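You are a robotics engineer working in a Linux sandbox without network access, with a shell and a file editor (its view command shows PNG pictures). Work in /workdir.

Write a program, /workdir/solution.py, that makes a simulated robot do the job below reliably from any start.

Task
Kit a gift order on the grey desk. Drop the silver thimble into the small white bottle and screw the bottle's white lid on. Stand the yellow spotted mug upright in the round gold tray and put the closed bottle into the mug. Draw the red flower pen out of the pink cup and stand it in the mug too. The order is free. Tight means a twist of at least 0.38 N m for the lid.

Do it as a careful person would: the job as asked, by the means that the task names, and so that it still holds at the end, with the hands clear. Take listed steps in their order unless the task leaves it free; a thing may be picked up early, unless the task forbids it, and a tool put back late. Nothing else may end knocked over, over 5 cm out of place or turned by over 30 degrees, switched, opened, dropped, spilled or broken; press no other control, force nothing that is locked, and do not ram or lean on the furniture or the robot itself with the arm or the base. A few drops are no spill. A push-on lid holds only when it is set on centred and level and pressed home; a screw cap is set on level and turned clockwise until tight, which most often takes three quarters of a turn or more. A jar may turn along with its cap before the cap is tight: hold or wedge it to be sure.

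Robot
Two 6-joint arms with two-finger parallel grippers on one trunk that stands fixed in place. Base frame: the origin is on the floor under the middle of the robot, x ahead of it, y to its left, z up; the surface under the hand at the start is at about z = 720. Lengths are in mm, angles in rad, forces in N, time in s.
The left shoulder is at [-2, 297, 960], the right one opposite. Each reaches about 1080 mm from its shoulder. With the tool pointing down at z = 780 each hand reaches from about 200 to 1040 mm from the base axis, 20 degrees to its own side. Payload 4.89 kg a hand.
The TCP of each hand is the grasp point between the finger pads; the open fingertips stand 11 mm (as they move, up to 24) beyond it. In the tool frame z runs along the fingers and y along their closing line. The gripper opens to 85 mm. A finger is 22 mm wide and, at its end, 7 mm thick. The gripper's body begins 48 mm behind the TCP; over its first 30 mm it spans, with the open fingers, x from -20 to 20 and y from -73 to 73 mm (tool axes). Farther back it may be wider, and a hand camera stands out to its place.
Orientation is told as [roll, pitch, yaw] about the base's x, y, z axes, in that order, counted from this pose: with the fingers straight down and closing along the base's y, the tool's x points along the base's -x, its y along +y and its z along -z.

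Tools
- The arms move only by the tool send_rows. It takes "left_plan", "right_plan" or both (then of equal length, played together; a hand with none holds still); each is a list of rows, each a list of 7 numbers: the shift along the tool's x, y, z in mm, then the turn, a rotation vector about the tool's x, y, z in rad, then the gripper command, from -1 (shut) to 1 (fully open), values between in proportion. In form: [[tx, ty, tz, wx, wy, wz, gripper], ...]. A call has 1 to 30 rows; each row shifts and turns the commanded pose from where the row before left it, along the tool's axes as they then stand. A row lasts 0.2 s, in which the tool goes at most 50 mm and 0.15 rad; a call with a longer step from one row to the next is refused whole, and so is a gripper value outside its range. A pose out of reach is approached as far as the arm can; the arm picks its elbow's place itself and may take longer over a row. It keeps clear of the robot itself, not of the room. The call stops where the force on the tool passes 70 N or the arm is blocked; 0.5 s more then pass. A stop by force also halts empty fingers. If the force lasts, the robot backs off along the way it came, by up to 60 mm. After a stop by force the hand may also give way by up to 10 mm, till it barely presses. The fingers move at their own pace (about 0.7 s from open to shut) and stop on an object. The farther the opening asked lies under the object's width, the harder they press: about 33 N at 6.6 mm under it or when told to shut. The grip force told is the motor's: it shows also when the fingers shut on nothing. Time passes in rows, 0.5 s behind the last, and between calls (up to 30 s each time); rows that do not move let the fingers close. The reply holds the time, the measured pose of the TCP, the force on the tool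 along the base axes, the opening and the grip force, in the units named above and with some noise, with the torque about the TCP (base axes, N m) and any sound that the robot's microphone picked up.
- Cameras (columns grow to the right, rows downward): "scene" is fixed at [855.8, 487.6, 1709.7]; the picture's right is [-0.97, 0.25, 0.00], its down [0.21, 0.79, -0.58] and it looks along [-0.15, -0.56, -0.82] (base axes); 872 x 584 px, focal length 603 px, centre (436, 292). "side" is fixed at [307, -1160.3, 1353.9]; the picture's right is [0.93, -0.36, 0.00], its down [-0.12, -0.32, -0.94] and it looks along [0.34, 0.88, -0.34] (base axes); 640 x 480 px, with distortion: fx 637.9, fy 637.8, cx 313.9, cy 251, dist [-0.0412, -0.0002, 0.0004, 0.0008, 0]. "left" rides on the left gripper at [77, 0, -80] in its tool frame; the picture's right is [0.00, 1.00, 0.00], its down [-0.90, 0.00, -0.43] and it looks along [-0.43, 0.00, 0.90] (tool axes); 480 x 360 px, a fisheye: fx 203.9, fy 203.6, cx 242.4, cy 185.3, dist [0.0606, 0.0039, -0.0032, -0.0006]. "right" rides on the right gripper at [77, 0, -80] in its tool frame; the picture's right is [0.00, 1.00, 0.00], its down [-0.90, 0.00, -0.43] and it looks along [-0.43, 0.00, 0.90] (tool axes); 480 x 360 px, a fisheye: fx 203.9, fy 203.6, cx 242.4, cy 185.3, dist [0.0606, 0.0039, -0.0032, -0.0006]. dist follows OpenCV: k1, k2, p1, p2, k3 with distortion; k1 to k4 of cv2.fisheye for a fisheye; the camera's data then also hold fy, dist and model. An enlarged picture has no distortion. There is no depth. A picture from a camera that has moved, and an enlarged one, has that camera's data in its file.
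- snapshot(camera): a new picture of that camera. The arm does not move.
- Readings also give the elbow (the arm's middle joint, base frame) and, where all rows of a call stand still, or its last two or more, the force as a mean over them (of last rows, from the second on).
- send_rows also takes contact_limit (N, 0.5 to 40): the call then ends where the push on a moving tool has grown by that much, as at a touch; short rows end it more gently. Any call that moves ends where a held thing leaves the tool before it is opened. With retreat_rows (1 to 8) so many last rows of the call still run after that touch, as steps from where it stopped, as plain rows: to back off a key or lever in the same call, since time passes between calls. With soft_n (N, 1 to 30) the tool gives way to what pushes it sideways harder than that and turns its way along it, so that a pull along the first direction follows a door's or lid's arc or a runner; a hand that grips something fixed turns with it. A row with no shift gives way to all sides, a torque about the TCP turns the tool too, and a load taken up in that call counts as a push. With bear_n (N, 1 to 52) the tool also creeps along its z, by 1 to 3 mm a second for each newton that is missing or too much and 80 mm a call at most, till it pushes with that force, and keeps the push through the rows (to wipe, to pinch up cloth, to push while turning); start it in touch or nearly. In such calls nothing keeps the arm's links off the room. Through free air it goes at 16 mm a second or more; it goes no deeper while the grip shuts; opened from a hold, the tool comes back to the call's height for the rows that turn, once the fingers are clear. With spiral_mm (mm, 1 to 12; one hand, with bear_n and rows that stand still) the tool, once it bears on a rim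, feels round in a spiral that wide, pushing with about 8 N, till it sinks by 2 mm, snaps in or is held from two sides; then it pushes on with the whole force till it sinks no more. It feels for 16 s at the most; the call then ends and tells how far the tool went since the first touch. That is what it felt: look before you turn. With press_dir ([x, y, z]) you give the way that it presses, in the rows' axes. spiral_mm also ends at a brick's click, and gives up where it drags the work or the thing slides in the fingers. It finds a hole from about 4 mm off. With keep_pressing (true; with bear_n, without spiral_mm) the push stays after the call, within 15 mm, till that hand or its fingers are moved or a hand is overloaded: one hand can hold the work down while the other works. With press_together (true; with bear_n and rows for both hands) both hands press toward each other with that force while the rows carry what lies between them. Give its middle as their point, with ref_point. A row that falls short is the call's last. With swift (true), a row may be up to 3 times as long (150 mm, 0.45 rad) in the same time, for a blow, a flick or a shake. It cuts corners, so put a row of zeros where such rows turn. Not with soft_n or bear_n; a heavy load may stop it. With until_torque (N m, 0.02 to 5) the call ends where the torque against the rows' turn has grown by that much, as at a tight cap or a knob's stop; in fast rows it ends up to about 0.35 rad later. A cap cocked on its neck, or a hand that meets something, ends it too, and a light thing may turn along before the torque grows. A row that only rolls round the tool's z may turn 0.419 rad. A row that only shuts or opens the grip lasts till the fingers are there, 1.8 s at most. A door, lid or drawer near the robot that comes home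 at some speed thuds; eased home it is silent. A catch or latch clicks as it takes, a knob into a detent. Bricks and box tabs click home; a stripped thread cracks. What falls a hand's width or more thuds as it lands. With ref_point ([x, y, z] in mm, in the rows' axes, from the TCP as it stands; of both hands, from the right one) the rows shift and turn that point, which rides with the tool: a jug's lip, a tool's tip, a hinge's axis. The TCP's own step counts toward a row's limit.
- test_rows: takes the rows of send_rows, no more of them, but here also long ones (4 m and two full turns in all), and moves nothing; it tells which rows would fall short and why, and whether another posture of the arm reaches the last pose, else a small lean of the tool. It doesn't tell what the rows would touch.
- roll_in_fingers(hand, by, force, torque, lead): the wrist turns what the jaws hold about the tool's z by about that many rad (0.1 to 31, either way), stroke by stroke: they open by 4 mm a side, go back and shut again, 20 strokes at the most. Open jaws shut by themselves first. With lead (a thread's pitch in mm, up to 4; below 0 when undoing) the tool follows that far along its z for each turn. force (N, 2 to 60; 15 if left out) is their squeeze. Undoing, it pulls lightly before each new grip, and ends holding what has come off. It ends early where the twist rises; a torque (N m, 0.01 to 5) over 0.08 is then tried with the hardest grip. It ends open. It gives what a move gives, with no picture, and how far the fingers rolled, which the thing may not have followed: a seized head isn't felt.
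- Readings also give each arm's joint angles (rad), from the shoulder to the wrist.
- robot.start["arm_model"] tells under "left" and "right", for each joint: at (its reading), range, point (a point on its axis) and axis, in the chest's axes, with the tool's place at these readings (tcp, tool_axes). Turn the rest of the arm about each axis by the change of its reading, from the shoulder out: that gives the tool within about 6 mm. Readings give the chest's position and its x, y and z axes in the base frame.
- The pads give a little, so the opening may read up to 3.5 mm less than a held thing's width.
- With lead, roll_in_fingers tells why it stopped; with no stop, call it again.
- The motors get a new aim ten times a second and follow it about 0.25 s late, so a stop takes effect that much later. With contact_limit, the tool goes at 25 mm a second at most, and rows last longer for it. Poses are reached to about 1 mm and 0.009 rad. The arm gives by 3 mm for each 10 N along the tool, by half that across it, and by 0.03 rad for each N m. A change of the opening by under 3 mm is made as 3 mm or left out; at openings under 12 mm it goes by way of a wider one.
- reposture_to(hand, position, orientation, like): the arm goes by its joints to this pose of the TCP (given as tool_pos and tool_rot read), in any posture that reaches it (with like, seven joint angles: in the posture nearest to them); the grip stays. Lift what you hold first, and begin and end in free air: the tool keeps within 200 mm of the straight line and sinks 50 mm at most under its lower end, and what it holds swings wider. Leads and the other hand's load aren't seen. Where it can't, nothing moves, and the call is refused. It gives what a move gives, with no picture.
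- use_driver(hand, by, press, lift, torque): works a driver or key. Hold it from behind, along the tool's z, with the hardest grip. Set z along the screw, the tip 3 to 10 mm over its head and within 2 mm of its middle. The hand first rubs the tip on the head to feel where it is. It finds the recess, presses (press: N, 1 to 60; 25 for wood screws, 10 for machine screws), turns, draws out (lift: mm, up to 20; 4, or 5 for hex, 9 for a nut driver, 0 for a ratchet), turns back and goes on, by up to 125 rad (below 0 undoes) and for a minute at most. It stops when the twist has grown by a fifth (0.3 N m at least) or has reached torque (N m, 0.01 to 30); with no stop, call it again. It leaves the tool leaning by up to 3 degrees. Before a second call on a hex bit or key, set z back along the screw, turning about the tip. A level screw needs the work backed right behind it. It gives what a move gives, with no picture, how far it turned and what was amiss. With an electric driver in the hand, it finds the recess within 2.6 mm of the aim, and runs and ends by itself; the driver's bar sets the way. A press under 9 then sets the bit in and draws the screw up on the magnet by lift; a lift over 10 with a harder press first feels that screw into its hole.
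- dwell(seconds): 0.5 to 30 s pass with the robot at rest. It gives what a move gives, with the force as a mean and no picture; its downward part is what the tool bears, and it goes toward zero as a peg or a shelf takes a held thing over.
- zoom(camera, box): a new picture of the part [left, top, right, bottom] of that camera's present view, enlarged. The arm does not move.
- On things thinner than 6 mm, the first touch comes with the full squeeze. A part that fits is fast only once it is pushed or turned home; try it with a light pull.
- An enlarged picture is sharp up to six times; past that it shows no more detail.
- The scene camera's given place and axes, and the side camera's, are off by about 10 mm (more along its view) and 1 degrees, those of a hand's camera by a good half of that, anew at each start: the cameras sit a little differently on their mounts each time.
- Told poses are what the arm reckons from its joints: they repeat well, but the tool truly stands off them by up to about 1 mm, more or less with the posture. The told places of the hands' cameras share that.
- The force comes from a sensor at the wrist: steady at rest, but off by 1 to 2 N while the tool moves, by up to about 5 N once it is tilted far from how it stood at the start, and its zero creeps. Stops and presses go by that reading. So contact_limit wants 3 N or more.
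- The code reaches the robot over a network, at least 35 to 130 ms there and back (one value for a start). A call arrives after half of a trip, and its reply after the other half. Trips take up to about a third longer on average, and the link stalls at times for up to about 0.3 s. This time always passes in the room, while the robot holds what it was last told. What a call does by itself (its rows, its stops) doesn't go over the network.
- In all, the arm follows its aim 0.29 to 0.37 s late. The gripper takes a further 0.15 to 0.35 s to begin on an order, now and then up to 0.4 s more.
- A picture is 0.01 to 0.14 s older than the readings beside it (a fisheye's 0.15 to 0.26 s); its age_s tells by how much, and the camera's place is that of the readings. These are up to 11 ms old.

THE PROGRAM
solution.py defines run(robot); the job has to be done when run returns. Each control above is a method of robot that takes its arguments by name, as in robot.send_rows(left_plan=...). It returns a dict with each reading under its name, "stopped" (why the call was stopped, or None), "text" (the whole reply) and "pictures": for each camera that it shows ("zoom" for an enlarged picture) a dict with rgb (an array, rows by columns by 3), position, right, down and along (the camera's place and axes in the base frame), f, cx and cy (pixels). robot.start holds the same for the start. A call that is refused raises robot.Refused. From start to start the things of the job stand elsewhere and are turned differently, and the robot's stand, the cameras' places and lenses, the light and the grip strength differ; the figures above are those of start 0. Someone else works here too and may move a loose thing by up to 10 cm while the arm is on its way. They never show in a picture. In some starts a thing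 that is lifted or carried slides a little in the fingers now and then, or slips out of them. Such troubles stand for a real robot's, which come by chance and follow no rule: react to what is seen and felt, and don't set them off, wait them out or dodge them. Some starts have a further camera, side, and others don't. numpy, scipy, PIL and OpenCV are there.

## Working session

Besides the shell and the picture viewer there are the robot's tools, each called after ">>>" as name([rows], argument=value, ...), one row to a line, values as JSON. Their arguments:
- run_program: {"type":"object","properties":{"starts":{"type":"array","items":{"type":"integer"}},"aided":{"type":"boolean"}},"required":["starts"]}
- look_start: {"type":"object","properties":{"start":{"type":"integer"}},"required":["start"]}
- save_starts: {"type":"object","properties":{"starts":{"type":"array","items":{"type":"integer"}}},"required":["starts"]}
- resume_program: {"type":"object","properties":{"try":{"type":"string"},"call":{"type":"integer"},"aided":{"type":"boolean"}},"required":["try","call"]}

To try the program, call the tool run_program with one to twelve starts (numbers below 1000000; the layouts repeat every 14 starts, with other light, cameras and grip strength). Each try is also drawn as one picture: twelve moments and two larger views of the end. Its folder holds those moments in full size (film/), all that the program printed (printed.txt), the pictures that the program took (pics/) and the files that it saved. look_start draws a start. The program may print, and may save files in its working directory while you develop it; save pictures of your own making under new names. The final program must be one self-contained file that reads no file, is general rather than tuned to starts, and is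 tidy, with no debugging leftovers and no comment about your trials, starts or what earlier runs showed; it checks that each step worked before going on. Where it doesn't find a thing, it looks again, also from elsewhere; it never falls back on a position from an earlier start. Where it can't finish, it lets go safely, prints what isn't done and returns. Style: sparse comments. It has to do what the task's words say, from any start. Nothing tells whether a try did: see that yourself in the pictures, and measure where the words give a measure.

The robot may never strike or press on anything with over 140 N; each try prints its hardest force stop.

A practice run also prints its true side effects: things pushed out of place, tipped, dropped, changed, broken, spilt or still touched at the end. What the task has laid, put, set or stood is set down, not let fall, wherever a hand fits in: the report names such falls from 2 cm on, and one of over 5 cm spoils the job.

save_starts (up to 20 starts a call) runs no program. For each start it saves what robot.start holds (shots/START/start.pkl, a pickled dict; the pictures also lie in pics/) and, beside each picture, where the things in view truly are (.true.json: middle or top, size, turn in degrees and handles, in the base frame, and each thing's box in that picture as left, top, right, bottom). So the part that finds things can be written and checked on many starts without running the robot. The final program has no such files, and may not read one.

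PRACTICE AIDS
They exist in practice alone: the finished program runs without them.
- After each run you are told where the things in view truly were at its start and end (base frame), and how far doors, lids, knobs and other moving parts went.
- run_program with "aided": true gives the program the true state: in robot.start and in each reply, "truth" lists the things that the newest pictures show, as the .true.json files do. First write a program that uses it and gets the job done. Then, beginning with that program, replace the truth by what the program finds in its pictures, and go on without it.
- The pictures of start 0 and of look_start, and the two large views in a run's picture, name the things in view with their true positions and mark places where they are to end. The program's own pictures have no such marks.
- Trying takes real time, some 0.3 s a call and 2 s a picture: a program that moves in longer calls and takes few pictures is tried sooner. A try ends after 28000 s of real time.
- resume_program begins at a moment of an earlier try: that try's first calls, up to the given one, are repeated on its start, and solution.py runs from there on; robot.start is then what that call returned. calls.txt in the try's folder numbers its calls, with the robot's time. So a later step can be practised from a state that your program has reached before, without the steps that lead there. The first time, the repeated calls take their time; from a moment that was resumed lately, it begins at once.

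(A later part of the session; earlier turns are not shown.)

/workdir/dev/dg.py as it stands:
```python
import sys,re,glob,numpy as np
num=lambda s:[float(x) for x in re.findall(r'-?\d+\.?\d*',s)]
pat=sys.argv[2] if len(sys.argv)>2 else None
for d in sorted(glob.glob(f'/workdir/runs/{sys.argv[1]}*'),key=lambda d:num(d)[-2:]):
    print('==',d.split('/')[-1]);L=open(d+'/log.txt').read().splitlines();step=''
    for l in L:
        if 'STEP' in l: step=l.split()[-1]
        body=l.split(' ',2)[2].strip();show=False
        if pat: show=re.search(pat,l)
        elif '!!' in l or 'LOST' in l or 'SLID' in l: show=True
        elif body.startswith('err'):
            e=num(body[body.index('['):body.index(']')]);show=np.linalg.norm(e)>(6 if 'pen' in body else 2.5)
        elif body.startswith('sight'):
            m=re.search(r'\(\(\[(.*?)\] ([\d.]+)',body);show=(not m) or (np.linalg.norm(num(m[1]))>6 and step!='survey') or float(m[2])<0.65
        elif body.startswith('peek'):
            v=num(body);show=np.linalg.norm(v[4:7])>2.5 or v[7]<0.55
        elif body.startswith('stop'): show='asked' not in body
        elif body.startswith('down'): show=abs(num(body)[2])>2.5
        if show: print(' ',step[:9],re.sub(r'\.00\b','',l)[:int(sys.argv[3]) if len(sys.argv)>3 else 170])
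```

>>> run_program(starts=[1,5,7,8,9,10,11,12,13,14], aided=true)

```text
start 1: the program ran to its end; ended at 538 s after 339 calls; force stops 0; side effects: none; picture: runs/016_start1/film.png
truly, at the start (base frame, mm): thimble middle [686.0, -120.0, 751.0], turned 125.0 degrees; calcium bottle middle [755.0, -285.0, 775.0], turned 50.0 degrees; mug middle [931.0, -294.0, 795.0], turned -45.0 degrees; coin dish middle [897.0, 50.0, 752.0], turned 73.0 degrees; flower pen middle [909.0, -494.0, 830.0], turned -22.0 degrees; scanner lid middle [612.0, -672.0, 880.0], turned to -0.0 degrees (shut 0.0, open 65.0); printer ink door middle [491.0, -604.0, 813.0], turned to -0.0 degrees (shut 0.0, open 85.0); ink cartridge middle [524.0, -636.0, 804.0], turned -135.0 degrees; printer power key middle [409.0, -765.0, 872.0], slid to -0.0 (shut 0.0, open 2.0); lid middle [743.0, -106.0, 747.0], turned -45.0 degrees; printer middle [583.0, -696.0, 854.0], turned -135.0 degrees; printer copy key middle [434.0, -790.0, 872.0], slid to -0.0 (shut 0.0, open 2.0); printer scan key middle [459.0, -814.0, 872.0], slid to -0.0 (shut 0.0, open 2.0)
truly, at the end (base frame, mm): thimble middle [894.0, 58.0, 765.0], turned 126.0 degrees; calcium bottle middle [892.0, 53.0, 785.0], turned 57.0 degrees; mug middle [904.0, 38.0, 801.0], turned -42.0 degrees; coin dish middle [897.0, 50.0, 752.0], turned 73.0 degrees; flower pen middle [909.0, 26.0, 839.0], turned 87.0 degrees; printer ink door middle [491.0, -604.0, 813.0], turned to -0.0 degrees (shut 0.0, open 85.0); ink cartridge middle [524.0, -636.0, 804.0], turned -135.0 degrees; scanner lid middle [612.0, -672.0, 880.0], turned to -0.0 degrees (shut 0.0, open 65.0); printer power key middle [409.0,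 -765.0, 872.0], slid to -0.0 (shut 0.0, open 2.0); printer middle [583.0, -696.0, 854.0], turned -135.0 degrees; printer copy key middle [434.0, -790.0, 872.0], slid to -0.0 (shut 0.0, open 2.0); memo pad middle [802.0, -377.0, 758.0], turned -33.0 degrees
truly, parts that move: scanner lid turns from 0 (shut) to 65 (open) degrees: -0 at the start, -0 to -0 on the way, -0 at the end; printer ink door turns from 0 (shut) to 85 (open) degrees: -0 at the start, -0 to -0 on the way, -0 at the end; printer power key slides from 0 (shut) to 2 (open) mm: -0 at the start, -0 to -0 on the way, -0 at the end; printer copy key slides from 0 (shut) to 2 (open) mm: -0 at the start, -0 to -0 on the way, -0 at the end; printer scan key slides from 0 (shut) to 2 (open) mm: -0 at the start, -0 to -0 on the way, -0 at the end; monitor power key slides from 0 (shut) to 2 (open) mm: -0 at the start, -0 to -0 on the way, -0 at the end; top desk drawer slides from 0 (shut) to 336 (open) mm: 0 at the start, 0 to 0 on the way, 0 at the end; keyboard tray slides from 0 (shut) to 250 (open) mm: 0 at the start, 0 to 0 on the way, 0 at the end
seat_lid: the lid did not go down over the neck

start 5: the program ran to its end; ended at 549 s after 345 calls; force stops 0; side effects: none; picture: runs/016_start5/film.png
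truly, at the start (base frame, mm): thimble middle [696.0, -177.0, 751.0], turned 18.0 degrees; calcium bottle middle [850.0, -116.0, 775.0], turned 83.0 degrees; mug middle [966.0, -259.0, 795.0], turned -45.0 degrees; coin dish middle [957.0, 125.0, 752.0], turned 8.0 degrees; flower pen middle [944.0, -459.0, 830.0], turned -22.0 degrees; scanner lid middle [648.0, -637.0, 880.0], turned to -0.0 degrees (shut 0.0, open 65.0); memo pad middle [837.0, -342.0, 758.0], turned -33.0 degrees; printer ink door middle [526.0, -569.0, 813.0], turned to -0.0 degrees (shut 0.0, open 85.0); memo pad middle [834.0, -339.0, 746.0], turned -45.0 degrees; ink cartridge middle [559.0, -601.0, 804.0], turned -135.0 degrees; pen cup middle [973.0, -464.0, 795.0], turned -45.0 degrees; printer middle [618.0, -661.0, 854.0], turned -135.0 degrees
truly, at the end (base frame, mm): thimble middle [958.0, 132.0, 765.0], turned 1.0 degrees; calcium bottle middle [959.0, 132.0, 785.0], turned 70.0 degrees; mug middle [971.0, 117.0, 801.0], turned -39.0 degrees; coin dish middle [957.0, 125.0, 752.0], turned 9.0 degrees; flower pen middle [980.0, 111.0, 838.0], turned 78.0 degrees; printer ink door middle [526.0, -569.0, 813.0], turned to -0.0 degrees (shut 0.0, open 85.0); ink cartridge middle [559.0, -601.0, 804.0], turned -135.0 degrees; scanner lid middle [648.0, -637.0, 880.0], turned to -0.0 degrees (shut 0.0, open 65.0); printer power key middle [444.0, -730.0, 872.0], slid to -0.0 (shut 0.0, open 2.0); printer copy key middle [469.0, -754.0, 872.0], slid to -0.0 (shut 0.0, open 2.0); printer middle [618.0, -661.0, 854.0], turned -135.0 degrees; printer scan key middle [494.0, -779.0, 872.0], slid to -0.0 (shut 0.0, open 2.0)
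truly, parts that move: scanner lid turns from 0 (shut) to 65 (open) degrees: -0 at the start, -0 to -0 on the way, -0 at the end; printer ink door turns from 0 (shut) to 85 (open) degrees: -0 at the start, -0 to -0 on the way, -0 at the end; printer power key slides from 0 (shut) to 2 (open) mm: -0 at the start, -0 to -0 on the way, -0 at the end; printer copy key slides from 0 (shut) to 2 (open) mm: -0 at the start, -0 to -0 on the way, -0 at the end; printer scan key slides from 0 (shut) to 2 (open) mm: -0 at the start, -0 to -0 on the way, -0 at the end; monitor power key slides from 0 (shut) to 2 (open) mm: -0 at the start, -0 to -0 on the way, -0 at the end; top desk drawer slides from 0 (shut) to 336 (open) mm: 0 at the start, 0 to 0 on the way, 0 at the end; keyboard tray slides from 0 (shut) to 250 (open) mm: 0 at the start, 0 to 0 on the way, 0 at the end

start 7: the program ran to its end; ended at 593 s after 372 calls; force stops 0; side effects: none; picture: runs/016_start7/film.png
truly, at the start (base frame, mm): thimble middle [750.0, -218.0, 751.0], turned -69.0 degrees; calcium bottle middle [745.0, -135.0, 775.0], turned 169.0 degrees; mug middle [895.0, -258.0, 795.0], turned -45.0 degrees; coin dish middle [931.0, 107.0, 752.0], turned 129.0 degrees; flower pen middle [874.0, -458.0, 830.0], turned -22.0 degrees; scanner lid middle [577.0, -637.0, 880.0], turned to -0.0 degrees (shut 0.0, open 65.0); printer ink door middle [456.0, -569.0, 813.0], turned to -0.0 degrees (shut 0.0, open 85.0); ink cartridge middle [488.0, -601.0, 804.0], turned -135.0 degrees; printer middle [548.0, -661.0, 854.0], turned -135.0 degrees; printer power key middle [374.0, -730.0, 872.0], slid to -0.0 (shut 0.0, open 2.0); printer copy key middle [398.0, -754.0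, 872.0], slid to -0.0 (shut 0.0, open 2.0); printer scan key middle [423.0, -779.0, 872.0], slid to -0.0 (shut 0.0, open 2.0); memo pad middle [767.0, -342.0, 758.0], turned -33.0 degrees; memo pad middle [764.0, -339.0, 746.0], turned -45.0 degrees; pen cup middle [902.0, -463.0, 795.0], turned -45.0 degrees
truly, at the end (base frame, mm): thimble middle [927.0, 112.0, 765.0], turned -87.0 degrees; calcium bottle middle [930.0, 114.0, 785.0], turned 158.0 degrees; mug middle [941.0, 98.0, 801.0], turned -46.0 degrees; coin dish middle [931.0, 107.0, 752.0], turned 129.0 degrees; flower pen middle [948.0, 90.0, 839.0], turned 61.0 degrees; printer ink door middle [456.0, -569.0, 813.0], turned to -0.0 degrees (shut 0.0, open 85.0); scanner lid middle [577.0, -637.0, 880.0], turned to -0.0 degrees (shut 0.0, open 65.0); ink cartridge middle [488.0, -601.0, 804.0], turned -135.0 degrees; printer power key middle [374.0, -730.0, 872.0], slid to -0.0 (shut 0.0, open 2.0); printer middle [548.0, -661.0, 854.0], turned -135.0 degrees; printer copy key middle [398.0, -754.0, 872.0], slid to -0.0 (shut 0.0, open 2.0); memo pad middle [767.0, -342.0, 758.0], turned -33.0 degrees; memo pad middle [764.0, -339.0, 746.0], turned -45.0 degrees; printer scan key middle [423.0, -779.0, 872.0], slid to -0.0 (shut 0.0, open 2.0)
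truly, parts that move: scanner lid turns from 0 (shut) to 65 (open) degrees: -0 at the start, -0 to -0 on the way, -0 at the end; printer ink door turns from 0 (shut) to 85 (open) degrees: -0 at the start, -0 to -0 on the way, -0 at the end; printer power key slides from 0 (shut) to 2 (open) mm: -0 at the start, -0 to -0 on the way, -0 at the end; printer copy key slides from 0 (shut) to 2 (open) mm: -0 at the start, -0 to -0 on the way, -0 at the end; printer scan key slides from 0 (shut) to 2 (open) mm: -0 at the start, -0 to -0 on the way, -0 at the end; monitor power key slides from 0 (shut) to 2 (open) mm: -0 at the start, -0 to -0 on the way, -0 at the end; top desk drawer slides from 0 (shut) to 336 (open) mm: 0 at the start, 0 to 0 on the way, 0 at the end; keyboard tray slides from 0 (shut) to 250 (open) mm: 0 at the start, 0 to 0 on the way, 0 at the end
drop_thimble: the right hand missed the thimble

start 8: the program ran to its end; ended at 598 s after 397 calls; force stops 0; side effects: none; picture: runs/016_start8/film.png
truly, at the start (base frame, mm): thimble middle [562.0, -165.0, 751.0], turned 91.0 degrees; calcium bottle middle [670.0, -273.0, 775.0], turned 85.0 degrees; mug middle [860.0, -294.0, 795.0], turned -45.0 degrees; coin dish middle [870.0, 31.0, 752.0], turned 138.0 degrees; flower pen middle [838.0, -494.0, 830.0], turned -22.0 degrees; scanner lid middle [542.0, -672.0, 880.0], turned to -0.0 degrees (shut 0.0, open 65.0); printer ink door middle [421.0, -604.0, 813.0], turned to -0.0 degrees (shut 0.0, open 85.0); lid middle [672.0, -106.0, 747.0], turned -45.0 degrees
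truly, at the end (base frame, mm): thimble middle [868.0, 38.0, 765.0], turned 48.0 degrees; calcium bottle middle [867.0, 35.0, 785.0], turned 68.0 degrees; mug middle [879.0, 23.0, 801.0], turned -36.0 degrees; coin dish middle [870.0, 31.0, 752.0], turned 138.0 degrees; flower pen middle [887.0, 15.0, 839.0], turned 118.0 degrees; printer ink door middle [421.0, -604.0, 813.0], turned to -0.0 degrees (shut 0.0, open 85.0); scanner lid middle [542.0, -672.0, 880.0], turned to -0.0 degrees (shut 0.0, open 65.0); ink cartridge middle [453.0, -636.0, 804.0], turned -135.0 degrees; memo pad middle [731.0, -377.0, 758.0], turned -33.0 degrees; memo pad middle [728.0, -374.0, 746.0], turned -45.0 degrees; printer middle [513.0, -696.0, 854.0], turned -135.0 degrees; printer power key middle [338.0, -765.0, 872.0], slid to -0.0 (shut 0.0, open 2.0)
truly, parts that move: scanner lid turns from 0 (shut) to 65 (open) degrees: -0 at the start, -0 to -0 on the way, -0 at the end; printer ink door turns from 0 (shut) to 85 (open) degrees: -0 at the start, -0 to -0 on the way, -0 at the end; printer power key slides from 0 (shut) to 2 (open) mm: -0 at the start, -0 to -0 on the way, -0 at the end; keyboard tray slides from 0 (shut) to 250 (open) mm: 0 at the start, 0 to 0 on the way, 0 at the end; monitor power key slides from 0 (shut) to 2 (open) mm: -0 at the start, -0 to -0 on the way, -0 at the end; top desk drawer slides from 0 (shut) to 336 (open) mm: 0 at the start, 0 to 0 on the way, 0 at the end
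seat_lid: the lid did not go down over the neck
seat_lid: the lid did not go down over the neck

start 9: the program ran to its end; ended at 547 s after 341 calls; force stops 0; side effects: none; picture: runs/016_start9/film.png
truly, at the start (base frame, mm): thimble middle [692.0, -307.0, 751.0], turned 67.0 degrees; calcium bottle middle [772.0, -210.0, 775.0], turned -136.0 degrees; mug middle [869.0, -292.0, 795.0], turned -40.0 degrees; coin dish middle [880.0, -24.0, 752.0], turned 92.0 degrees; flower pen middle [909.0, -494.0, 830.0], turned -22.0 degrees; printer ink door middle [491.0, -604.0, 813.0], turned to -0.0 degrees (shut 0.0, open 85.0); scanner lid middle [612.0, -672.0, 880.0], turned to -0.0 degrees (shut 0.0, open 65.0); ink cartridge middle [524.0, -636.0, 804.0], turned -135.0 degrees; printer power key middle [409.0, -765.0, 872.0], slid to -0.0 (shut 0.0, open 2.0); printer middle [583.0, -696.0, 854.0], turned -135.0 degrees; printer copy key middle [434.0, -790.0, 872.0], slid to -0.0 (shut 0.0, open 2.0); printer scan key middle [459.0, -814.0, 872.0], slid to -0.0 (shut 0.0, open 2.0)
truly, at the end (base frame, mm): thimble middle [876.0, -17.0, 765.0], turned 1.0 degrees; calcium bottle middle [879.0, -20.0, 785.0], turned -139.0 degrees; mug middle [892.0, -33.0, 801.0], turned -39.0 degrees; coin dish middle [880.0, -24.0, 752.0], turned 92.0 degrees; flower pen middle [903.0, -37.0, 840.0], turned 77.0 degrees; printer ink door middle [491.0, -604.0, 813.0], turned to -0.0 degrees (shut 0.0, open 85.0); ink cartridge middle [524.0, -636.0, 804.0], turned -135.0 degrees; scanner lid middle [612.0, -672.0, 880.0], turned to -0.0 degrees (shut 0.0, open 65.0); printer power key middle [409.0, -765.0, 872.0], slid to -0.0 (shut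 0.0, open 2.0); printer middle [583.0, -696.0, 854.0], turned -135.0 degrees; printer copy key middle [434.0, -790.0, 872.0], slid to -0.0 (shut 0.0, open 2.0); memo pad middle [802.0, -377.0, 758.0], turned -33.0 degrees
truly, parts that move: printer ink door turns from 0 (shut) to 85 (open) degrees: -0 at the start, -0 to -0 on the way, -0 at the end; scanner lid turns from 0 (shut) to 65 (open) degrees: -0 at the start, -0 to -0 on the way, -0 at the end; printer power key slides from 0 (shut) to 2 (open) mm: -0 at the start, -0 to -0 on the way, -0 at the end; printer copy key slides from 0 (shut) to 2 (open) mm: -0 at the start, -0 to -0 on the way, -0 at the end; printer scan key slides from 0 (shut) to 2 (open) mm: -0 at the start, -0 to -0 on the way, -0 at the end; monitor power key slides from 0 (shut) to 2 (open) mm: -0 at the start, -0 to -0 on the way, -0 at the end; top desk drawer slides from 0 (shut) to 336 (open) mm: 0 at the start, 0 to 0 on the way, 0 at the end; keyboard tray slides from 0 (shut) to 250 (open) mm: 0 at the start, 0 to 0 on the way, 0 at the end

start 10: the program ran to its end; ended at 555 s after 352 calls; force stops 0; side effects: none; picture: runs/016_start10/film.png
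truly, at the start (base frame, mm): thimble middle [644.0, -57.0, 751.0], turned 26.0 degrees; calcium bottle middle [661.0, -164.0, 775.0], turned 2.0 degrees; mug middle [931.0, -223.0, 795.0], turned -45.0 degrees; coin dish middle [864.0, 97.0, 752.0], turned -149.0 degrees; flower pen middle [909.0, -423.0, 830.0], turned -22.0 degrees; printer ink door middle [491.0, -533.0, 813.0], turned to -0.0 degrees (shut 0.0, open 85.0); scanner lid middle [612.0, -601.0, 880.0], turned to -0.0 degrees (shut 0.0, open 65.0); ink cartridge middle [523.0, -565.0, 804.0], turned -135.0 degrees; memo pad middle [802.0, -307.0, 758.0], turned -33.0 degrees; memo pad middle [799.0, -304.0, 746.0], turned -45.0 degrees; lid middle [742.0, -35.0, 747.0], turned -45.0 degrees; printer middle [583.0, -625.0, 854.0], turned -135.0 degrees
truly, at the end (base frame, mm): thimble middle [861.0, 105.0, 765.0], turned 30.0 degrees; calcium bottle middle [861.0, 102.0, 785.0], turned 0.0 degrees; mug middle [870.0, 86.0, 801.0], turned -56.0 degrees; coin dish middle [864.0, 97.0, 752.0], turned -149.0 degrees; flower pen middle [888.0, 90.0, 839.0], turned 42.0 degrees; printer ink door middle [491.0, -533.0, 813.0], turned to -0.0 degrees (shut 0.0, open 85.0); scanner lid middle [612.0, -601.0, 880.0], turned to -0.0 degrees (shut 0.0, open 65.0); ink cartridge middle [523.0, -565.0, 804.0], turned -135.0 degrees; printer power key middle [409.0, -694.0, 872.0], slid to -0.0 (shut 0.0, open 2.0); printer copy key middle [434.0, -719.0, 872.0], slid to -0.0 (shut 0.0, open 2.0); printer middle [583.0, -625.0, 854.0], turned -135.0 degrees; printer scan key middle [459.0, -744.0, 872.0], slid to -0.0 (shut 0.0, open 2.0)
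truly, parts that move: printer ink door turns from 0 (shut) to 85 (open) degrees: -0 at the start, -0 to -0 on the way, -0 at the end; scanner lid turns from 0 (shut) to 65 (open) degrees: -0 at the start, -0 to -0 on the way, -0 at the end; monitor power key slides from 0 (shut) to 2 (open) mm: -0 at the start, -0 to -0 on the way, -0 at the end; printer power key slides from 0 (shut) to 2 (open) mm: -0 at the start, -0 to -0 on the way, -0 at the end; printer copy key slides from 0 (shut) to 2 (open) mm: -0 at the start, -0 to -0 on the way, -0 at the end; printer scan key slides from 0 (shut) to 2 (open) mm: -0 at the start, -0 to -0 on the way, -0 at the end; top desk drawer slides from 0 (shut) to 336 (open) mm: 0 at the start, 0 to 0 on the way, 0 at the end; keyboard tray slides from 0 (shut) to 250 (open) mm: 0 at the start, 0 to 0 on the way, 0 at the end

start 11: the program ran to its end; ended at 567 s after 353 calls; force stops 0; side effects: none; picture: runs/016_start11/film.png
truly, at the start (base frame, mm): thimble middle [617.0, -73.0, 751.0], turned 22.0 degrees; calcium bottle middle [748.0, -138.0, 775.0], turned -130.0 degrees; mug middle [899.0, -241.0, 795.0], turned -41.0 degrees; coin dish middle [911.0, 5.0, 752.0], turned -84.0 degrees; flower pen middle [944.0, -458.0, 830.0], turned -22.0 degrees; printer ink door middle [527.0, -569.0, 813.0], turned to -0.0 degrees (shut 0.0, open 85.0); scanner lid middle [648.0, -637.0, 880.0], turned to -0.0 degrees (shut 0.0, open 65.0); ink cartridge middle [559.0, -601.0, 804.0], turned -135.0 degrees; printer middle [619.0, -661.0, 854.0], turned -135.0 degrees; printer power key middle [444.0, -730.0, 872.0], slid to -0.0 (shut 0.0, open 2.0); printer copy key middle [469.0, -754.0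, 872.0], slid to -0.0 (shut 0.0, open 2.0); memo pad middle [837.0, -342.0, 758.0], turned -33.0 degrees
truly, at the end (base frame, mm): thimble middle [909.0, 9.0, 765.0], turned 43.0 degrees; calcium bottle middle [907.0, 9.0, 785.0], turned -120.0 degrees; mug middle [919.0, -4.0, 801.0], turned -35.0 degrees; coin dish middle [911.0, 5.0, 752.0], turned -84.0 degrees; flower pen middle [926.0, -15.0, 839.0], turned 64.0 degrees; printer ink door middle [527.0, -569.0, 813.0], turned to -0.0 degrees (shut 0.0, open 85.0); ink cartridge middle [559.0, -601.0, 804.0], turned -135.0 degrees; scanner lid middle [648.0, -637.0, 880.0], turned to -0.0 degrees (shut 0.0, open 65.0); printer power key middle [444.0, -730.0, 872.0], slid to -0.0 (shut 0.0, open 2.0); printer copy key middle [469.0, -754.0, 872.0], slid to -0.0 (shut 0.0, open 2.0); printer middle [619.0, -661.0, 854.0], turned -135.0 degrees; printer scan key middle [494.0, -779.0, 872.0], slid to -0.0 (shut 0.0, open 2.0)
truly, parts that move: printer ink door turns from 0 (shut) to 85 (open) degrees: -0 at the start, -0 to -0 on the way, -0 at the end; scanner lid turns from 0 (shut) to 65 (open) degrees: -0 at the start, -0 to -0 on the way, -0 at the end; printer power key slides from 0 (shut) to 2 (open) mm: -0 at the start, -0 to -0 on the way, -0 at the end; printer copy key slides from 0 (shut) to 2 (open) mm: -0 at the start, -0 to -0 on the way, -0 at the end; monitor power key slides from 0 (shut) to 2 (open) mm: -0 at the start, -0 to -0 on the way, -0 at the end; printer scan key slides from 0 (shut) to 2 (open) mm: -0 at the start, -0 to -0 on the way, -0 at the end; top desk drawer slides from 0 (shut) to 336 (open) mm: 0 at the start, 0 to 0 on the way, 0 at the end; keyboard tray slides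 from 0 (shut) to 250 (open) mm: 0 at the start, 0 to 0 on the way, 0 at the end

start 12: the program ran to its end; ended at 220 s after 203 calls; force stops 0; side effects: none; picture: runs/016_start12/film.png
truly, at the start (base frame, mm): thimble middle [503.0, -122.0, 751.0], turned 80.0 degrees; calcium bottle middle [772.0, -216.0, 775.0], turned -58.0 degrees; mug middle [895.0, -259.0, 795.0], turned -45.0 degrees; coin dish middle [900.0, 110.0, 752.0], turned -171.0 degrees; flower pen middle [873.0, -459.0, 830.0], turned -22.0 degrees; scanner lid middle [577.0, -637.0, 880.0], turned to -0.0 degrees (shut 0.0, open 65.0); printer ink door middle [456.0, -569.0, 813.0], turned to -0.0 degrees (shut 0.0, open 85.0); ink cartridge middle [488.0, -601.0, 804.0], turned -135.0 degrees; lid middle [707.0, -71.0, 747.0], turned -45.0 degrees; printer middle [548.0, -661.0, 854.0], turned -135.0 degrees; printer power key middle [373.0, -730.0, 872.0], slid to -0.0 (shut 0.0, open 2.0)
truly, at the end (base frame, mm): thimble middle [599.0, -166.0, 748.0], turned 159.0 degrees; calcium bottle middle [772.0, -216.0, 775.0], turned -58.0 degrees; mug middle [895.0, -259.0, 795.0], turned -45.0 degrees; coin dish middle [900.0, 110.0, 752.0], turned -171.0 degrees; flower pen middle [873.0, -459.0, 830.0], turned -22.0 degrees; pen cup middle [902.0, -464.0, 795.0], turned -45.0 degrees; memo pad middle [767.0, -342.0, 758.0], turned -33.0 degrees; memo pad middle [764.0, -339.0, 746.0], turned -45.0 degrees; small pail middle [997.0, -346.0, 817.0], turned -75.0 degrees; scanner lid middle [577.0, -637.0, 880.0], turned to -0.0 degrees (shut 0.0, open 65.0); tape dispenser middle [1032.0, -622.0, 776.0], turned -35.0 degrees; printer middle [548.0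, -661.0, 854.0], turned -135.0 degrees; ink cartridge middle [488.0, -601.0, 804.0], turned -135.0 degrees; printer ink door middle [456.0, -569.0, 813.0], turned to -0.0 degrees (shut 0.0, open 85.0); lid middle [707.0, -71.0, 747.0], turned -45.0 degrees
truly, parts that move: scanner lid turns from 0 (shut) to 65 (open) degrees: -0 at the start, -0 to -0 on the way, -0 at the end; printer ink door turns from 0 (shut) to 85 (open) degrees: -0 at the start, -0 to -0 on the way, -0 at the end; printer power key slides from 0 (shut) to 2 (open) mm: -0 at the start, -0 to -0 on the way, -0 at the end; monitor power key slides from 0 (shut) to 2 (open) mm: -0 at the start, -0 to -0 on the way, -0 at the end; printer copy key slides from 0 (shut) to 2 (open) mm: -0 at the start, -0 to -0 on the way, -0 at the end; printer scan key slides from 0 (shut) to 2 (open) mm: -0 at the start, -0 to -0 on the way, -0 at the end; top desk drawer slides from 0 (shut) to 336 (open) mm: 0 at the start, 0 to 0 on the way, 0 at the end
drop_thimble: the thimble slipped out of the right hand
drop_thimble: did not find the thimble
drop_thimble: did not find the thimble
Not done

start 13: the program ran to its end; ended at 598 s after 410 calls; force stops 0; side effects: none; picture: runs/016_start13/film.png
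truly, at the start (base frame, mm): thimble middle [510.0, -196.0, 751.0], turned -18.0 degrees; calcium bottle middle [603.0, -316.0, 775.0], turned -32.0 degrees; mug middle [860.0, -294.0, 795.0], turned -45.0 degrees; coin dish middle [792.0, -31.0, 752.0], turned -88.0 degrees; flower pen middle [838.0, -494.0, 830.0], turned -22.0 degrees; scanner lid middle [542.0, -672.0, 880.0], turned to -0.0 degrees (shut 0.0, open 65.0); printer ink door middle [421.0, -604.0, 813.0], turned to -0.0 degrees (shut 0.0, open 85.0); lid middle [672.0, -106.0, 747.0], turned -45.0 degrees; ink cartridge middle [453.0, -636.0, 804.0], turned -135.0 degrees; printer middle [513.0, -696.0, 854.0], turned -135.0 degrees; printer power key middle [338.0, -765.0, 872.0], slid to -0.0 (shut 0.0, open 2.0); printer copy key middle [363.0, -790.0, 872.0], slid to -0.0 (shut 0.0, open 2.0); printer scan key middle [388.0, -814.0, 872.0], slid to -0.0 (shut 0.0, open 2.0)
truly, at the end (base frame, mm): thimble middle [793.0, -25.0, 765.0], turned -15.0 degrees; calcium bottle middle [793.0, -27.0, 785.0], turned -32.0 degrees; mug middle [804.0, -42.0, 801.0], turned -48.0 degrees; coin dish middle [792.0, -31.0, 752.0], turned -88.0 degrees; flower pen middle [810.0, -51.0, 839.0], turned 36.0 degrees; printer ink door middle [421.0, -604.0, 813.0], turned to -0.0 degrees (shut 0.0, open 85.0); scanner lid middle [542.0, -672.0, 880.0], turned to -0.0 degrees (shut 0.0, open 65.0); ink cartridge middle [453.0, -636.0, 804.0], turned -135.0 degrees; memo pad middle [731.0, -377.0, 758.0], turned -33.0 degrees; memo pad middle [728.0, -374.0, 746.0], turned -45.0 degrees; printer middle [513.0, -696.0, 854.0], turned -135.0 degrees; printer power key middle [338.0, -765.0, 872.0], slid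 to -0.0 (shut 0.0, open 2.0)
truly, parts that move: scanner lid turns from 0 (shut) to 65 (open) degrees: -0 at the start, -0 to -0 on the way, -0 at the end; printer ink door turns from 0 (shut) to 85 (open) degrees: -0 at the start, -0 to -0 on the way, -0 at the end; printer power key slides from 0 (shut) to 2 (open) mm: -0 at the start, -0 to -0 on the way, -0 at the end; printer copy key slides from 0 (shut) to 2 (open) mm: -0 at the start, -0 to -0 on the way, -0 at the end; printer scan key slides from 0 (shut) to 2 (open) mm: -0 at the start, -0 to -0 on the way, -0 at the end; monitor power key slides from 0 (shut) to 2 (open) mm: -0 at the start, -0 to -0 on the way, -0 at the end; keyboard space key slides from 0 (shut) to 2 (open) mm: -0 at the start, -0 to -0 on the way, -0 at the end; top desk drawer slides from 0 (shut) to 336 (open) mm: 0 at the start, 0 to 0 on the way, 0 at the end
seat_lid: the lid did not go down over the neck
seat_lid: the lid did not go down over the neck

start 14: the program ran to its end; ended at 534 s after 349 calls; force stops 0; side effects: none; picture: runs/016_start14/film.png
truly, at the start (base frame, mm): thimble middle [581.0, -146.0, 751.0], turned -91.0 degrees; calcium bottle middle [672.0, -156.0, 775.0], turned 147.0 degrees; mug middle [931.0, -223.0, 795.0], turned -45.0 degrees; coin dish middle [988.0, 180.0, 752.0], turned 109.0 degrees; flower pen middle [909.0, -423.0, 830.0], turned -22.0 degrees; printer ink door middle [491.0, -533.0, 813.0], turned to -0.0 degrees (shut 0.0, open 85.0); scanner lid middle [612.0, -602.0, 880.0], turned to -0.0 degrees (shut 0.0, open 65.0)
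truly, at the end (base frame, mm): thimble middle [986.0, 193.0, 765.0], turned -89.0 degrees; calcium bottle middle [988.0, 187.0, 785.0], turned 148.0 degrees; mug middle [998.0, 171.0, 801.0], turned -43.0 degrees; coin dish middle [988.0, 180.0, 752.0], turned 110.0 degrees; flower pen middle [1003.0, 162.0, 838.0], turned 56.0 degrees; printer ink door middle [491.0, -533.0, 813.0], turned to -0.0 degrees (shut 0.0, open 85.0); scanner lid middle [612.0, -602.0, 880.0], turned to -0.0 degrees (shut 0.0, open 65.0); ink cartridge middle [523.0, -566.0, 804.0], turned -135.0 degrees; printer power key middle [409.0, -694.0, 872.0], slid to -0.0 (shut 0.0, open 2.0); printer copy key middle [433.0, -719.0, 872.0], slid to -0.0 (shut 0.0, open 2.0); printer middle [583.0, -625.0, 854.0], turned -135.0 degrees; printer scan key middle [458.0, -744.0, 872.0], slid to -0.0 (shut 0.0, open 2.0)
truly, parts that move: printer ink door turns from 0 (shut) to 85 (open) degrees: -0 at the start, -0 to -0 on the way, -0 at the end; scanner lid turns from 0 (shut) to 65 (open) degrees: -0 at the start, -0 to -0 on the way, -0 at the end; monitor power key slides from 0 (shut) to 2 (open) mm: -0 at the start, -0 to -0 on the way, -0 at the end; printer power key slides from 0 (shut) to 2 (open) mm: -0 at the start, -0 to -0 on the way, -0 at the end; printer copy key slides from 0 (shut) to 2 (open) mm: -0 at the start, -0 to -0 on the way, -0 at the end; printer scan key slides from 0 (shut) to 2 (open) mm: -0 at the start, -0 to -0 on the way, -0 at the end; top desk drawer slides from 0 (shut) to 336 (open) mm: 0 at the start, 0 to 0 on the way, 0 at the end; keyboard tray slides from 0 (shut) to 250 (open) mm: 0 at the start, 0 to 0 on the way, 0 at the end
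```

```bash
cd /workdir/dev; python3 dg.py 016 | grep -v "survey.*err lid" | cut -c1-150
```

```text
== 016_start1
  seat_lid 150 t224 SLID lid [2.3 0.7 -2.1] 0.76
  seat_lid 153 t227 SLID lid [-3.8 -0.4 3.9] 0.85
  seat_lid 153 t227    err lid [3.0 -0.2] tilt 1 z (810 826)
  seat_lid 153 t227 !! seat_lid: the lid did not go down over the neck
  seat_lid 160 t234    err lid [2.7 -0.9] tilt 1 z (874 890)
  seat_lid 162 t236    err lid [2.4 -0.8] tilt 1 z (824 839)
  seat_lid 162 t236 SLID lid [3.0 0.4 -3.2] 0.76
  seat_lid 165 t239 SLID lid [-3.6 -0.7 3.8] 0.76
  seat_lid 165 t239    err lid [3.2 -0.7] tilt 1 z (802 818)
  stand_bot 240 t381 down closed bottle True [700.5 -97.4 3.7]
== 016_start5
  hold_bott 113 t166 SLID bottle [-0.4 0.0 13.0] 0.86
  seat_lid 147 t218 SLID lid [0.8 -0.2 -5.4] 0.86
  stand_bot 253 t401 down closed bottle True [739.0 -60.7 3.6]
  stand_pen 287 t458    err mug [1.1 -2.3] tilt 0 z (740 850)
  serve_mug 342 t542    err tray [1.4 -2.1] tilt 0 z (742 761)
== 016_start7
  drop_thim 93 t139 !! drop_thimble: the right hand missed the thimble
  drop_thim 101 t147 sight right thimble [749.8 -218.8 740.0] ()
  drop_thim 101 t147 LOST thimble
  seat_lid 186 t275 SLID lid [2.1 0.4 -2.1] 0.76
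  seat_lid 186 t275    err lid [-2.5 0.8] tilt 0 z (802 818)
  stand_bot 268 t426 down closed bottle True [666.4 -61.7 4.3]
== 016_start8
  seat_lid 158 t228 !! seat_lid: the lid did not go down over the neck
  seat_lid 170 t240 !! seat_lid: the lid did not go down over the neck
  seat_lid 184 t254 SLID lid [2.7 0.4 -2.5] 0.78
  stage_mug 255 t376 sight right mug [848.9 -282.5 740.0] (([-16.7 5.7 0.0] 0.10))
  stage_mug 255 t376 LOST mug
  stand_bot 296 t441 down closed bottle True [632.2 -95.0 3.7]
== 016_start9
  survey 72 t111 sight right thimble [836.5 21.9 740.0] (([12.0 7.4 0.0] 0.53) ([1.8 0.8 0.0] 0.44))
  seat_lid 165 t245 SLID lid [2.5 0.4 -2.5] 0.79
  stand_bot 239 t385 down closed bottle True [701.1 -94.7 3.1]
  serve_mug 335 t537 sight left served mug [881.3 -23.3 747.0] (([-0.92 0.67 0] 0.61) ([-0.91 0.74 0] 0.61))
== 016_start10
  seat_lid 171 t249 SLID lid [2.4 1.0 -2.6] 0.90
  seat_lid 171 t249    err lid [-2.7 0.2] tilt 0 z (802 818)
  stage_mug 223 t353 down mug True [698.0 -29.6 3.7]
  stand_bot 248 t392 down closed bottle True [696.5 -28.4 2.8]
== 016_start11
  seat_lid 172 t256 SLID lid [2.3 1.3 -2.7] 0.71
  seat_lid 172 t256    err lid [-3.1 -0.0] tilt 0 z (802 818)
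  stand_bot 246 t397 down closed bottle True [732.9 -62.2 4.1]
== 016_start12
  drop_thim 105 t142 stop right stopped in row 7 (right hand): the held thing left the tool; the commanded pose is now the measured one [643.4 -171.1 
  drop_thim 105 t142 !! drop_thimble: the thimble slipped out of the right hand
  drop_thim 111 t148 sight right thimble [502.1 -122.6 740.0] ()
  drop_thim 111 t148 LOST thimble
  drop_thim 117 t154 sight right thimble [626.9 62.3 740.0] (([5.2 -2.7 0.0] 0.56) ([-3.9 6.0 0.0] 0.35))
  drop_thim 118 t154 sight right thimble [509.4 -228.6 740.0] (([10.4 -5.9 0.0] 0.43) ([-1.4 -3.0 0.0] 0.43))
  drop_thim 119 t154 sight right thimble [631.1 59.3 740.0] (([1.5 0.0 0.0] 0.46))
  drop_thim 124 t159 sight right thimble [597.7 -167.6 740.0] (([4.2 3.8 0.0] 0.40) ([-0.01 -0.25 0] 0.39))
  drop_thim 125 t159 sight right thimble [760.8 -209.7 740.0] (([3.3 -5.0 0.0] 0.38) ([1.3 5.5 0.0] 0.29))
  drop_thim 126 t159 sight right thimble [762.0 -222.7 740.0] (([-3.1 12.3 0.0] 0.32) ([-4.9 2.9 0.0] 0.29))
  drop_thim 133 t166 sight right thimble [987.1 -292.4 740.0] (([-1.3 -3.4 0.0] 0.38) ([7.9 -3.4 0.0] 0.36))
  drop_thim 134 t166 sight right thimble [975.0 -294.8 740.0] (([10.5 -0.7 0.0] 0.35) ([0.77 -0.41 0] 0.35))
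  drop_thim 135 t166 sight right thimble [1045.6 -238.2 740.0] (([10.2 -3.0 0.0] 0.60) ([-4.2 -4.3 0.0] 0.57))
  drop_thim 141 t173 sight right thimble [553.7 -242.2 740.0] (([0.7 -1.3 0.0] 0.56) ([-7.4 6.5 0.0] 0.29))
  drop_thim 142 t173 sight right thimble [842.1 130.3 740.0] (([-2.5 5.5 0.0] 0.47) ([-3.7 -8.9 0.0] 0.39))
  drop_thim 143 t173 sight right thimble [600.1 -162.9 740.0] (([1.8 -0.7 0.0] 0.36) ([-7.3 -7.0 0.0] 0.26))
  drop_thim 147 t177 sight right thimble [600.8 -164.1 740.0] (([0.79 0.29 0] 0.47) ([3.3 5.4 0.0] 0.29))
  drop_thim 148 t177 sight right thimble [763.1 -219.8 740.0] (([1.8 3.0 0.0] 0.51) ([4.0 -11.4 0.0] 0.38))
  drop_thim 149 t177 sight right thimble [763.0 -220.0 740.0] (([1.8 3.1 0.0] 0.49) ([3.9 -11.4 0.0] 0.35))
  drop_thim 153 t182 sight right thimble [950.8 -582.6 740.0] (([1.7 -0.5 0.0] 0.64) ([1.8 -0.5 0.0] 0.64))
  drop_thim 155 t182 sight right thimble [764.6 -224.3 740.0] (([0.6 -1.2 0.0] 0.40) ([-8.9 5.9 0.0] 0.31))
  drop_thim 155 t182 !! drop_thimble: did not find the thimble
  drop_thim 160 t188 sight right thimble [502.1 -122.6 740.0] ()
  drop_thim 160 t188 LOST thimble
  drop_thim 164 t191 sight right thimble [569.0 121.8 740.0] (([-0.5 1.7 0.0] 0.40) ([-7.3 8.3 0.0] 0.32))
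  drop_thim 165 t191 sight right thimble [630.0 60.8 740.0] (([-4.7 5.2 0.0] 0.44) ([1.3 -0.5 0.0] 0.42))
  drop_thim 166 t191 sight right thimble [509.2 -229.5 740.0] (([10.0 -4.8 0.0] 0.44) ([-1.4 -1.2 0.0] 0.42))
  drop_thim 171 t196 sight right thimble [597.6 -168.0 740.0] (([4.0 3.9 0.0] 0.44) ([0.18 -0.01 0] 0.38))
  drop_thim 172 t196 sight right thimble [858.8 -274.6 740.0] (([-4.3 5.3 0.0] 0.15) ([-3.0 0.6 0.0] 0.14))
  drop_thim 173 t196 sight right thimble [761.5 -211.0 740.0] (([2.7 -3.6 0.0] 0.38) ([4.6 0.6 0.0] 0.36))
  drop_thim 177 t200 sight right thimble [986.8 -292.7 740.0] (([0.2 -2.1 0.0] 0.39) ([13.8 -1.7 0.0] 0.31))
  drop_thim 178 t200 sight right thimble [974.8 -294.2 740.0] (([10.7 -1.7 0.0] 0.40) ([-1.2 2.9 0.0] 0.38))
  drop_thim 179 t200 sight right thimble [1045.7 -237.5 740.0] (([-4.0 -4.6 0.0] 0.56) ([9.1 -3.4 0.0] 0.51))
  drop_thim 184 t206 sight right thimble [882.5 47.3 740.0] (([6.6 -3.3 0.0] 0.64) ([-7.0 0.3 0.0] 0.61))
  drop_thim 185 t206 sight right thimble [601.4 -163.3 740.0] (([-2.2 1.0 0.0] 0.46) ([-8.6 -6.8 0.0] 0.28))
  drop_thim 186 t206 sight right thimble [897.9 47.9 740.0] (([-9.5 -3.4 0.0] 0.61) ([0.7 -2.4 0.0] 0.58))
  drop_thim 194 t214 sight right thimble [600.5 -164.8 740.0] (([1.2 1.0 0.0] 0.47) ([3.4 6.6 0.0] 0.29))
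  drop_thim 195 t214 sight right thimble [764.5 -207.4 740.0] (([0.5 -9.4 0.0] 0.46) ([-0.4 3.1 0.0] 0.31))
  drop_thim 196 t214 sight right thimble [762.6 -219.4 740.0] (([-0.4 4.8 0.0] 0.38) ([1.6 -5.7 0.0] 0.32))
  drop_thim 200 t219 sight right thimble [949.0 -582.3 740.0] (([1.9 -0.9 0.0] 0.64) ([1.9 -0.9 0.0] 0.61))
  drop_thim 201 t219 sight right thimble [764.6 -224.3 740.0] (([0.1 -1.7 0.0] 0.39) ([-8.7 5.2 0.0] 0.35))
  drop_thim 202 t219 sight right thimble [1039.3 -661.5 740.0] (([-2.9 -0.2 0.0] 0.42) ([-7.3 10.3 0.0] 0.39))
  drop_thim 202 t219 !! drop_thimble: did not find the thimble
  drop_thim 203 t219 !! Not done
== 016_start13
  seat_lid 182 t254 SLID lid [3.5 0.5 -3.0] 0.75
  seat_lid 182 t254    err lid [-2.5 0.4] tilt 0 z (822 837)
  seat_lid 187 t259 !! seat_lid: the lid did not go down over the neck
  seat_lid 194 t265    err lid [-2.8 0.7] tilt 1 z (869 884)
  seat_lid 194 t265 SLID lid [-2.2 0.2 2.6] 0.83
  seat_lid 196 t267 SLID lid [2.2 1.1 -2.7] 0.71
  seat_lid 200 t271 !! seat_lid: the lid did not go down over the neck
  seat_lid 207 t277 SLID lid [-2.8 -0.0 3.4] 0.88
  seat_lid 211 t281 SLID lid [2.4 1.0 -2.8] 0.71
  stand_bot 298 t432 down closed bottle True [627.9 -98.1 3.0]
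== 016_start14
  survey 75 t106 sight right cup [542.9 -202.2 740.0] (([0.14 0.16 0] 0.32))
  seat_lid 167 t234 SLID lid [2.1 0.8 -1.7] 0.82
  seat_lid 167 t234    err lid [-2.8 0.6] tilt 0 z (802 818)
  stand_bot 243 t371 down closed bottle True [698.9 -23.8 3.6]
```

```bash
cd /workdir/dev; for k in 8 13; do sed -n '/STEP seat_lid/,/STEP screw/p' ../runs/016_start$k/log.txt | grep -v "moved\|room\|scene\|stop\|STEP" | cut -c1-110 | head -22; done; grep -h "seat True\|seat False" ../runs/01[56]*/log.txt | cut -d' ' -f3- | tr '\n' ';'; echo; grep -h "stroke\|twist" ../runs/016_start{8,14}/log.txt | cut -d' ' -f3- | cut -c1-90 | tr '\n' ';'; grep -h "moved thimble" ../runs/016_start7/log.txt | head -3;  grep -h "moved mug" ../runs/016_start8/log.txt | head -2; grep -h filled ../runs/016*/log.txt | cut -d' ' -f4 | tr '\n' ' '
```

```text
142 t207 sight right lid [672.0 -105.8 740.0] (([-0.16 -0.26 0.00] 1.00) ([-0.22 -0.21 0.00] 1.00))
142 t207    err lid [-0.13 -0.09] tilt 0 z (740.00 755.00)
147 t216 take lid 37.10 23.30
151 t222 sight right bottle [555.6 -207.2 740.0] (([0.28 -0.46 0.00] 0.99) ([-19.5 2.1 0.0] 0.43))
151 t222    err bottle [-0.08 -0.69] tilt 0 z (740.00 811.00)
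152 t222 gauge lid (([0.27 -0.85 -0.34] 0.89) ([0.20 -0.70 -0.19] 0.89))
152 t222    err lid [-0.05 0.19] tilt 0 z (871.00 887.00)
156 t227 gauge lid (([-0.01 -0.77 -0.11] 0.85) ([0.30 -0.93 -0.43] 0.85))
156 t227    err lid [0.56 0.02] tilt 0 z (822.00 837.00)
158 t228 gauge lid (([1.0 -1.2 -0.8] 0.82) ([0.8 -1.2 -0.6] 0.82))
158 t228    err lid [0.42 -0.09] tilt 1 z (810.00 826.00)
158 t228 seat True [0.5 -0.4 8.0]
158 t228 !! seat_lid: the lid did not go down over the neck
163 t233 sight right bottle [555.9 -207.7 740.0] (([0.22 0.37 0.00] 0.94) ([-15.7 9.6 0.0] 0.44))
163 t233    err bottle [0.13 -0.32] tilt 0 z (740.00 811.00)
164 t233 gauge lid (([0.07 -0.52 -0.51] 0.88) ([-0.13 -0.59 -0.23] 0.88))
164 t233    err lid [0.02 -0.09] tilt 1 z (871.00 887.00)
168 t238 gauge lid (([0.1 -1.2 -0.1] 0.82) ([0.2 -1.4 -0.4] 0.81))
168 t238    err lid [0.63 -0.13] tilt 0 z (821.00 836.00)
170 t240 gauge lid (([0.3 -1.2 -0.7] 0.83) ([0.3 -1.2 -0.7] 0.82))
170 t240    err lid [-0.07 -0.53] tilt 1 z (810.00 826.00)
170 t240 seat True [0.8 -0.2 7.7]
169 t236 sight right lid [672.0 -105.7 740.0] (([0.06 -0.17 0.00] 1.00) ([-0.02 -0.15 0.00] 1.00))
169 t236    err lid [0.01 0.08] tilt 0 z (740.00 755.00)
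172 t242 take lid 37.20 41.50
177 t249 sight right bottle [555.2 -207.8 740.0] (([-0.01 -0.16 0.00] 0.86) ([-17.2 3.1 0.0] 0.49))
177 t249    err bottle [0.21 0.07] tilt 0 z (740.00 811.00)
178 t249 gauge lid (([0.62 -0.65 -0.30] 0.86) ([0.69 -0.59 -0.26] 0.85))
178 t249    err lid [0.82 0.96] tilt 0 z (872.00 888.00)
182 t254 gauge lid (([3.5 0.5 -3.0] 0.75))
182 t254    err lid [1.1 0.5] tilt 0 z (822.00 837.00)
182 t254 SLID lid [3.5 0.5 -3.0] 0.75
182 t254    err lid [-2.5 0.4] tilt 0 z (822.00 837.00)
187 t259 gauge lid (([-0.65 0.50 0.72] 0.75) ([-0.46 0.64 0.58] 0.74))
187 t259    err lid [-2.1 1.0] tilt 0 z (810.00 826.00)
187 t259 seat True [0.6 -0.1 10.9]
187 t259 !! seat_lid: the lid did not go down over the neck
193 t265 sight right bottle [555.2 -207.9 740.0] (([-0.37 -0.14 0.00] 1.00) ([-6.1 18.3 0.0] 0.57))
193 t265    err bottle [-0.16 -0.07] tilt 0 z (740.00 811.00)
194 t265 gauge lid (([-2.2 0.2 2.6] 0.83) ([-2.1 0.2 2.5] 0.81))
194 t265    err lid [-2.8 0.7] tilt 1 z (869.00 884.00)
194 t265 SLID lid [-2.2 0.2 2.6] 0.83
194 t265    err lid [-0.63 0.29] tilt 1 z (869.00 884.00)
196 t267 gauge lid (([2.2 1.1 -2.7] 0.71) ([2.2 1.1 -2.8] 0.71))
seat True [-0.21 -0.33 -0.10];seat True [0.24 0.21 0.10];seat True [0.04 -0.79 0.10];seat True [-0.3 0.2 -5.5];seat True [3.9 -0.3 5.7];seat True [3.7 -0.8 -2.3];seat True [-2.7 0.4 2.7];seat True [-2.7 -0.1 2.8];seat True [0.6 -0.1 10.9];seat True [-0.2 -0.0 11.0];seat True [-2.3 0.7 2.4];seat True [-2.1 0.1 1.9];seat True [-0.05 0.06 0.57];seat True [-1.8 0.1 2.2];seat True [0.5 -0.4 8.0];seat True [0.8 -0.2 7.7];seat True [-2.8 0.7 2.7];seat True [-2.3 0.7 2.5];
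stroke 0 False [555.3 -207.4 825.2 0.00 -0.01 -1.39] [-0.12 0.07 0.05];stroke 1 False [555.8 -207.5 825.0 0.00 -0.01 -1.39] [-0.12 0.20 0.03];stroke 2 False [555.3 -207.4 825.7 -0.00 -0.00 -1.39] [-0.08 0.10 0.04];stroke 3 True [555.7 -207.4 825.9 -0.00 -0.00 -1.03] [-0.06 0.01 -0.14];twist -0.06 -1.04;twist 0.06 -1.04;twist 0.29 -1.05;twist 0.40 -1.06;twist 0.44 -1.07;twist 0.47 -1.08;twist 0.49 -1.09;twist 0.50 -1.11;twist 0.48 -1.12;twist 0.48 -1.13;twist 0.46 -1.14;twist 0.47 -1.15;twist 0.47 -1.16;twist 0.31 -1.18;twist 0.43 -1.19;twist 0.30 -1.21;twist 0.39 -1.21;twist 0.27 -1.23;twist 0.28 -1.24;twist 0.20 -1.26;twist 0.23 -1.27;twist 0.12 -1.28;twist 0.18 -1.29;twist 0.16 -1.31;twist 0.14 -1.32;stroke 4 True [556.9 -207.1 826.1 0.00 -0.01 -0.31] [-0.08 -0.07 -0.43];twist -0.26 -0.32;twist -0.14 -0.33;twist 0.04 -0.33;twist 0.19 -0.34;twist 0.36 -0.35;twist 0.58 -0.35;stroke 0 False [626.4 -137.6 824.8 -0.00 -0.00 -1.37] [0.07 0.10 0.03];stroke 1 False [626.3 -137.6 825.0 -0.00 -0.01 -1.38] [-0.05 0.38 0.04];stroke 2 False [626.0 -137.7 825.5 -0.00 -0.00 -1.38] [0.05 0.21 0.04];stroke 3 True [626.3 -137.9 825.6 0.00 -0.00 -1.05] [0.06 0.05 -0.09];twist 0.05 -1.06;twist 0.21 -1.06;twist 0.36 -1.07;twist 0.48 -1.08;twist 0.48 -1.09;twist 0.50 -1.10;twist 0.52 -1.11;94 t139    moved thimble (750.00 -218.00 751.00) (809.00 -280.00 751.00) 0
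118 t172    moved thimble (809.00 -280.00 751.00) (745.00 -135.00 883.00) 0
128 t187    moved thimble (745.00 -135.00 883.00) (744.00 -138.00 755.00) 0
104 t149    moved mug (860.00 -294.00 795.00) (797.00 -289.00 795.00) 0
276 t409    moved mug (797.00 -289.00 795.00) (644.00 -109.00 795.00) 0
1.81 1.51 1.71 1.58 1.55 1.58 1.67 1.62 1.57 
```

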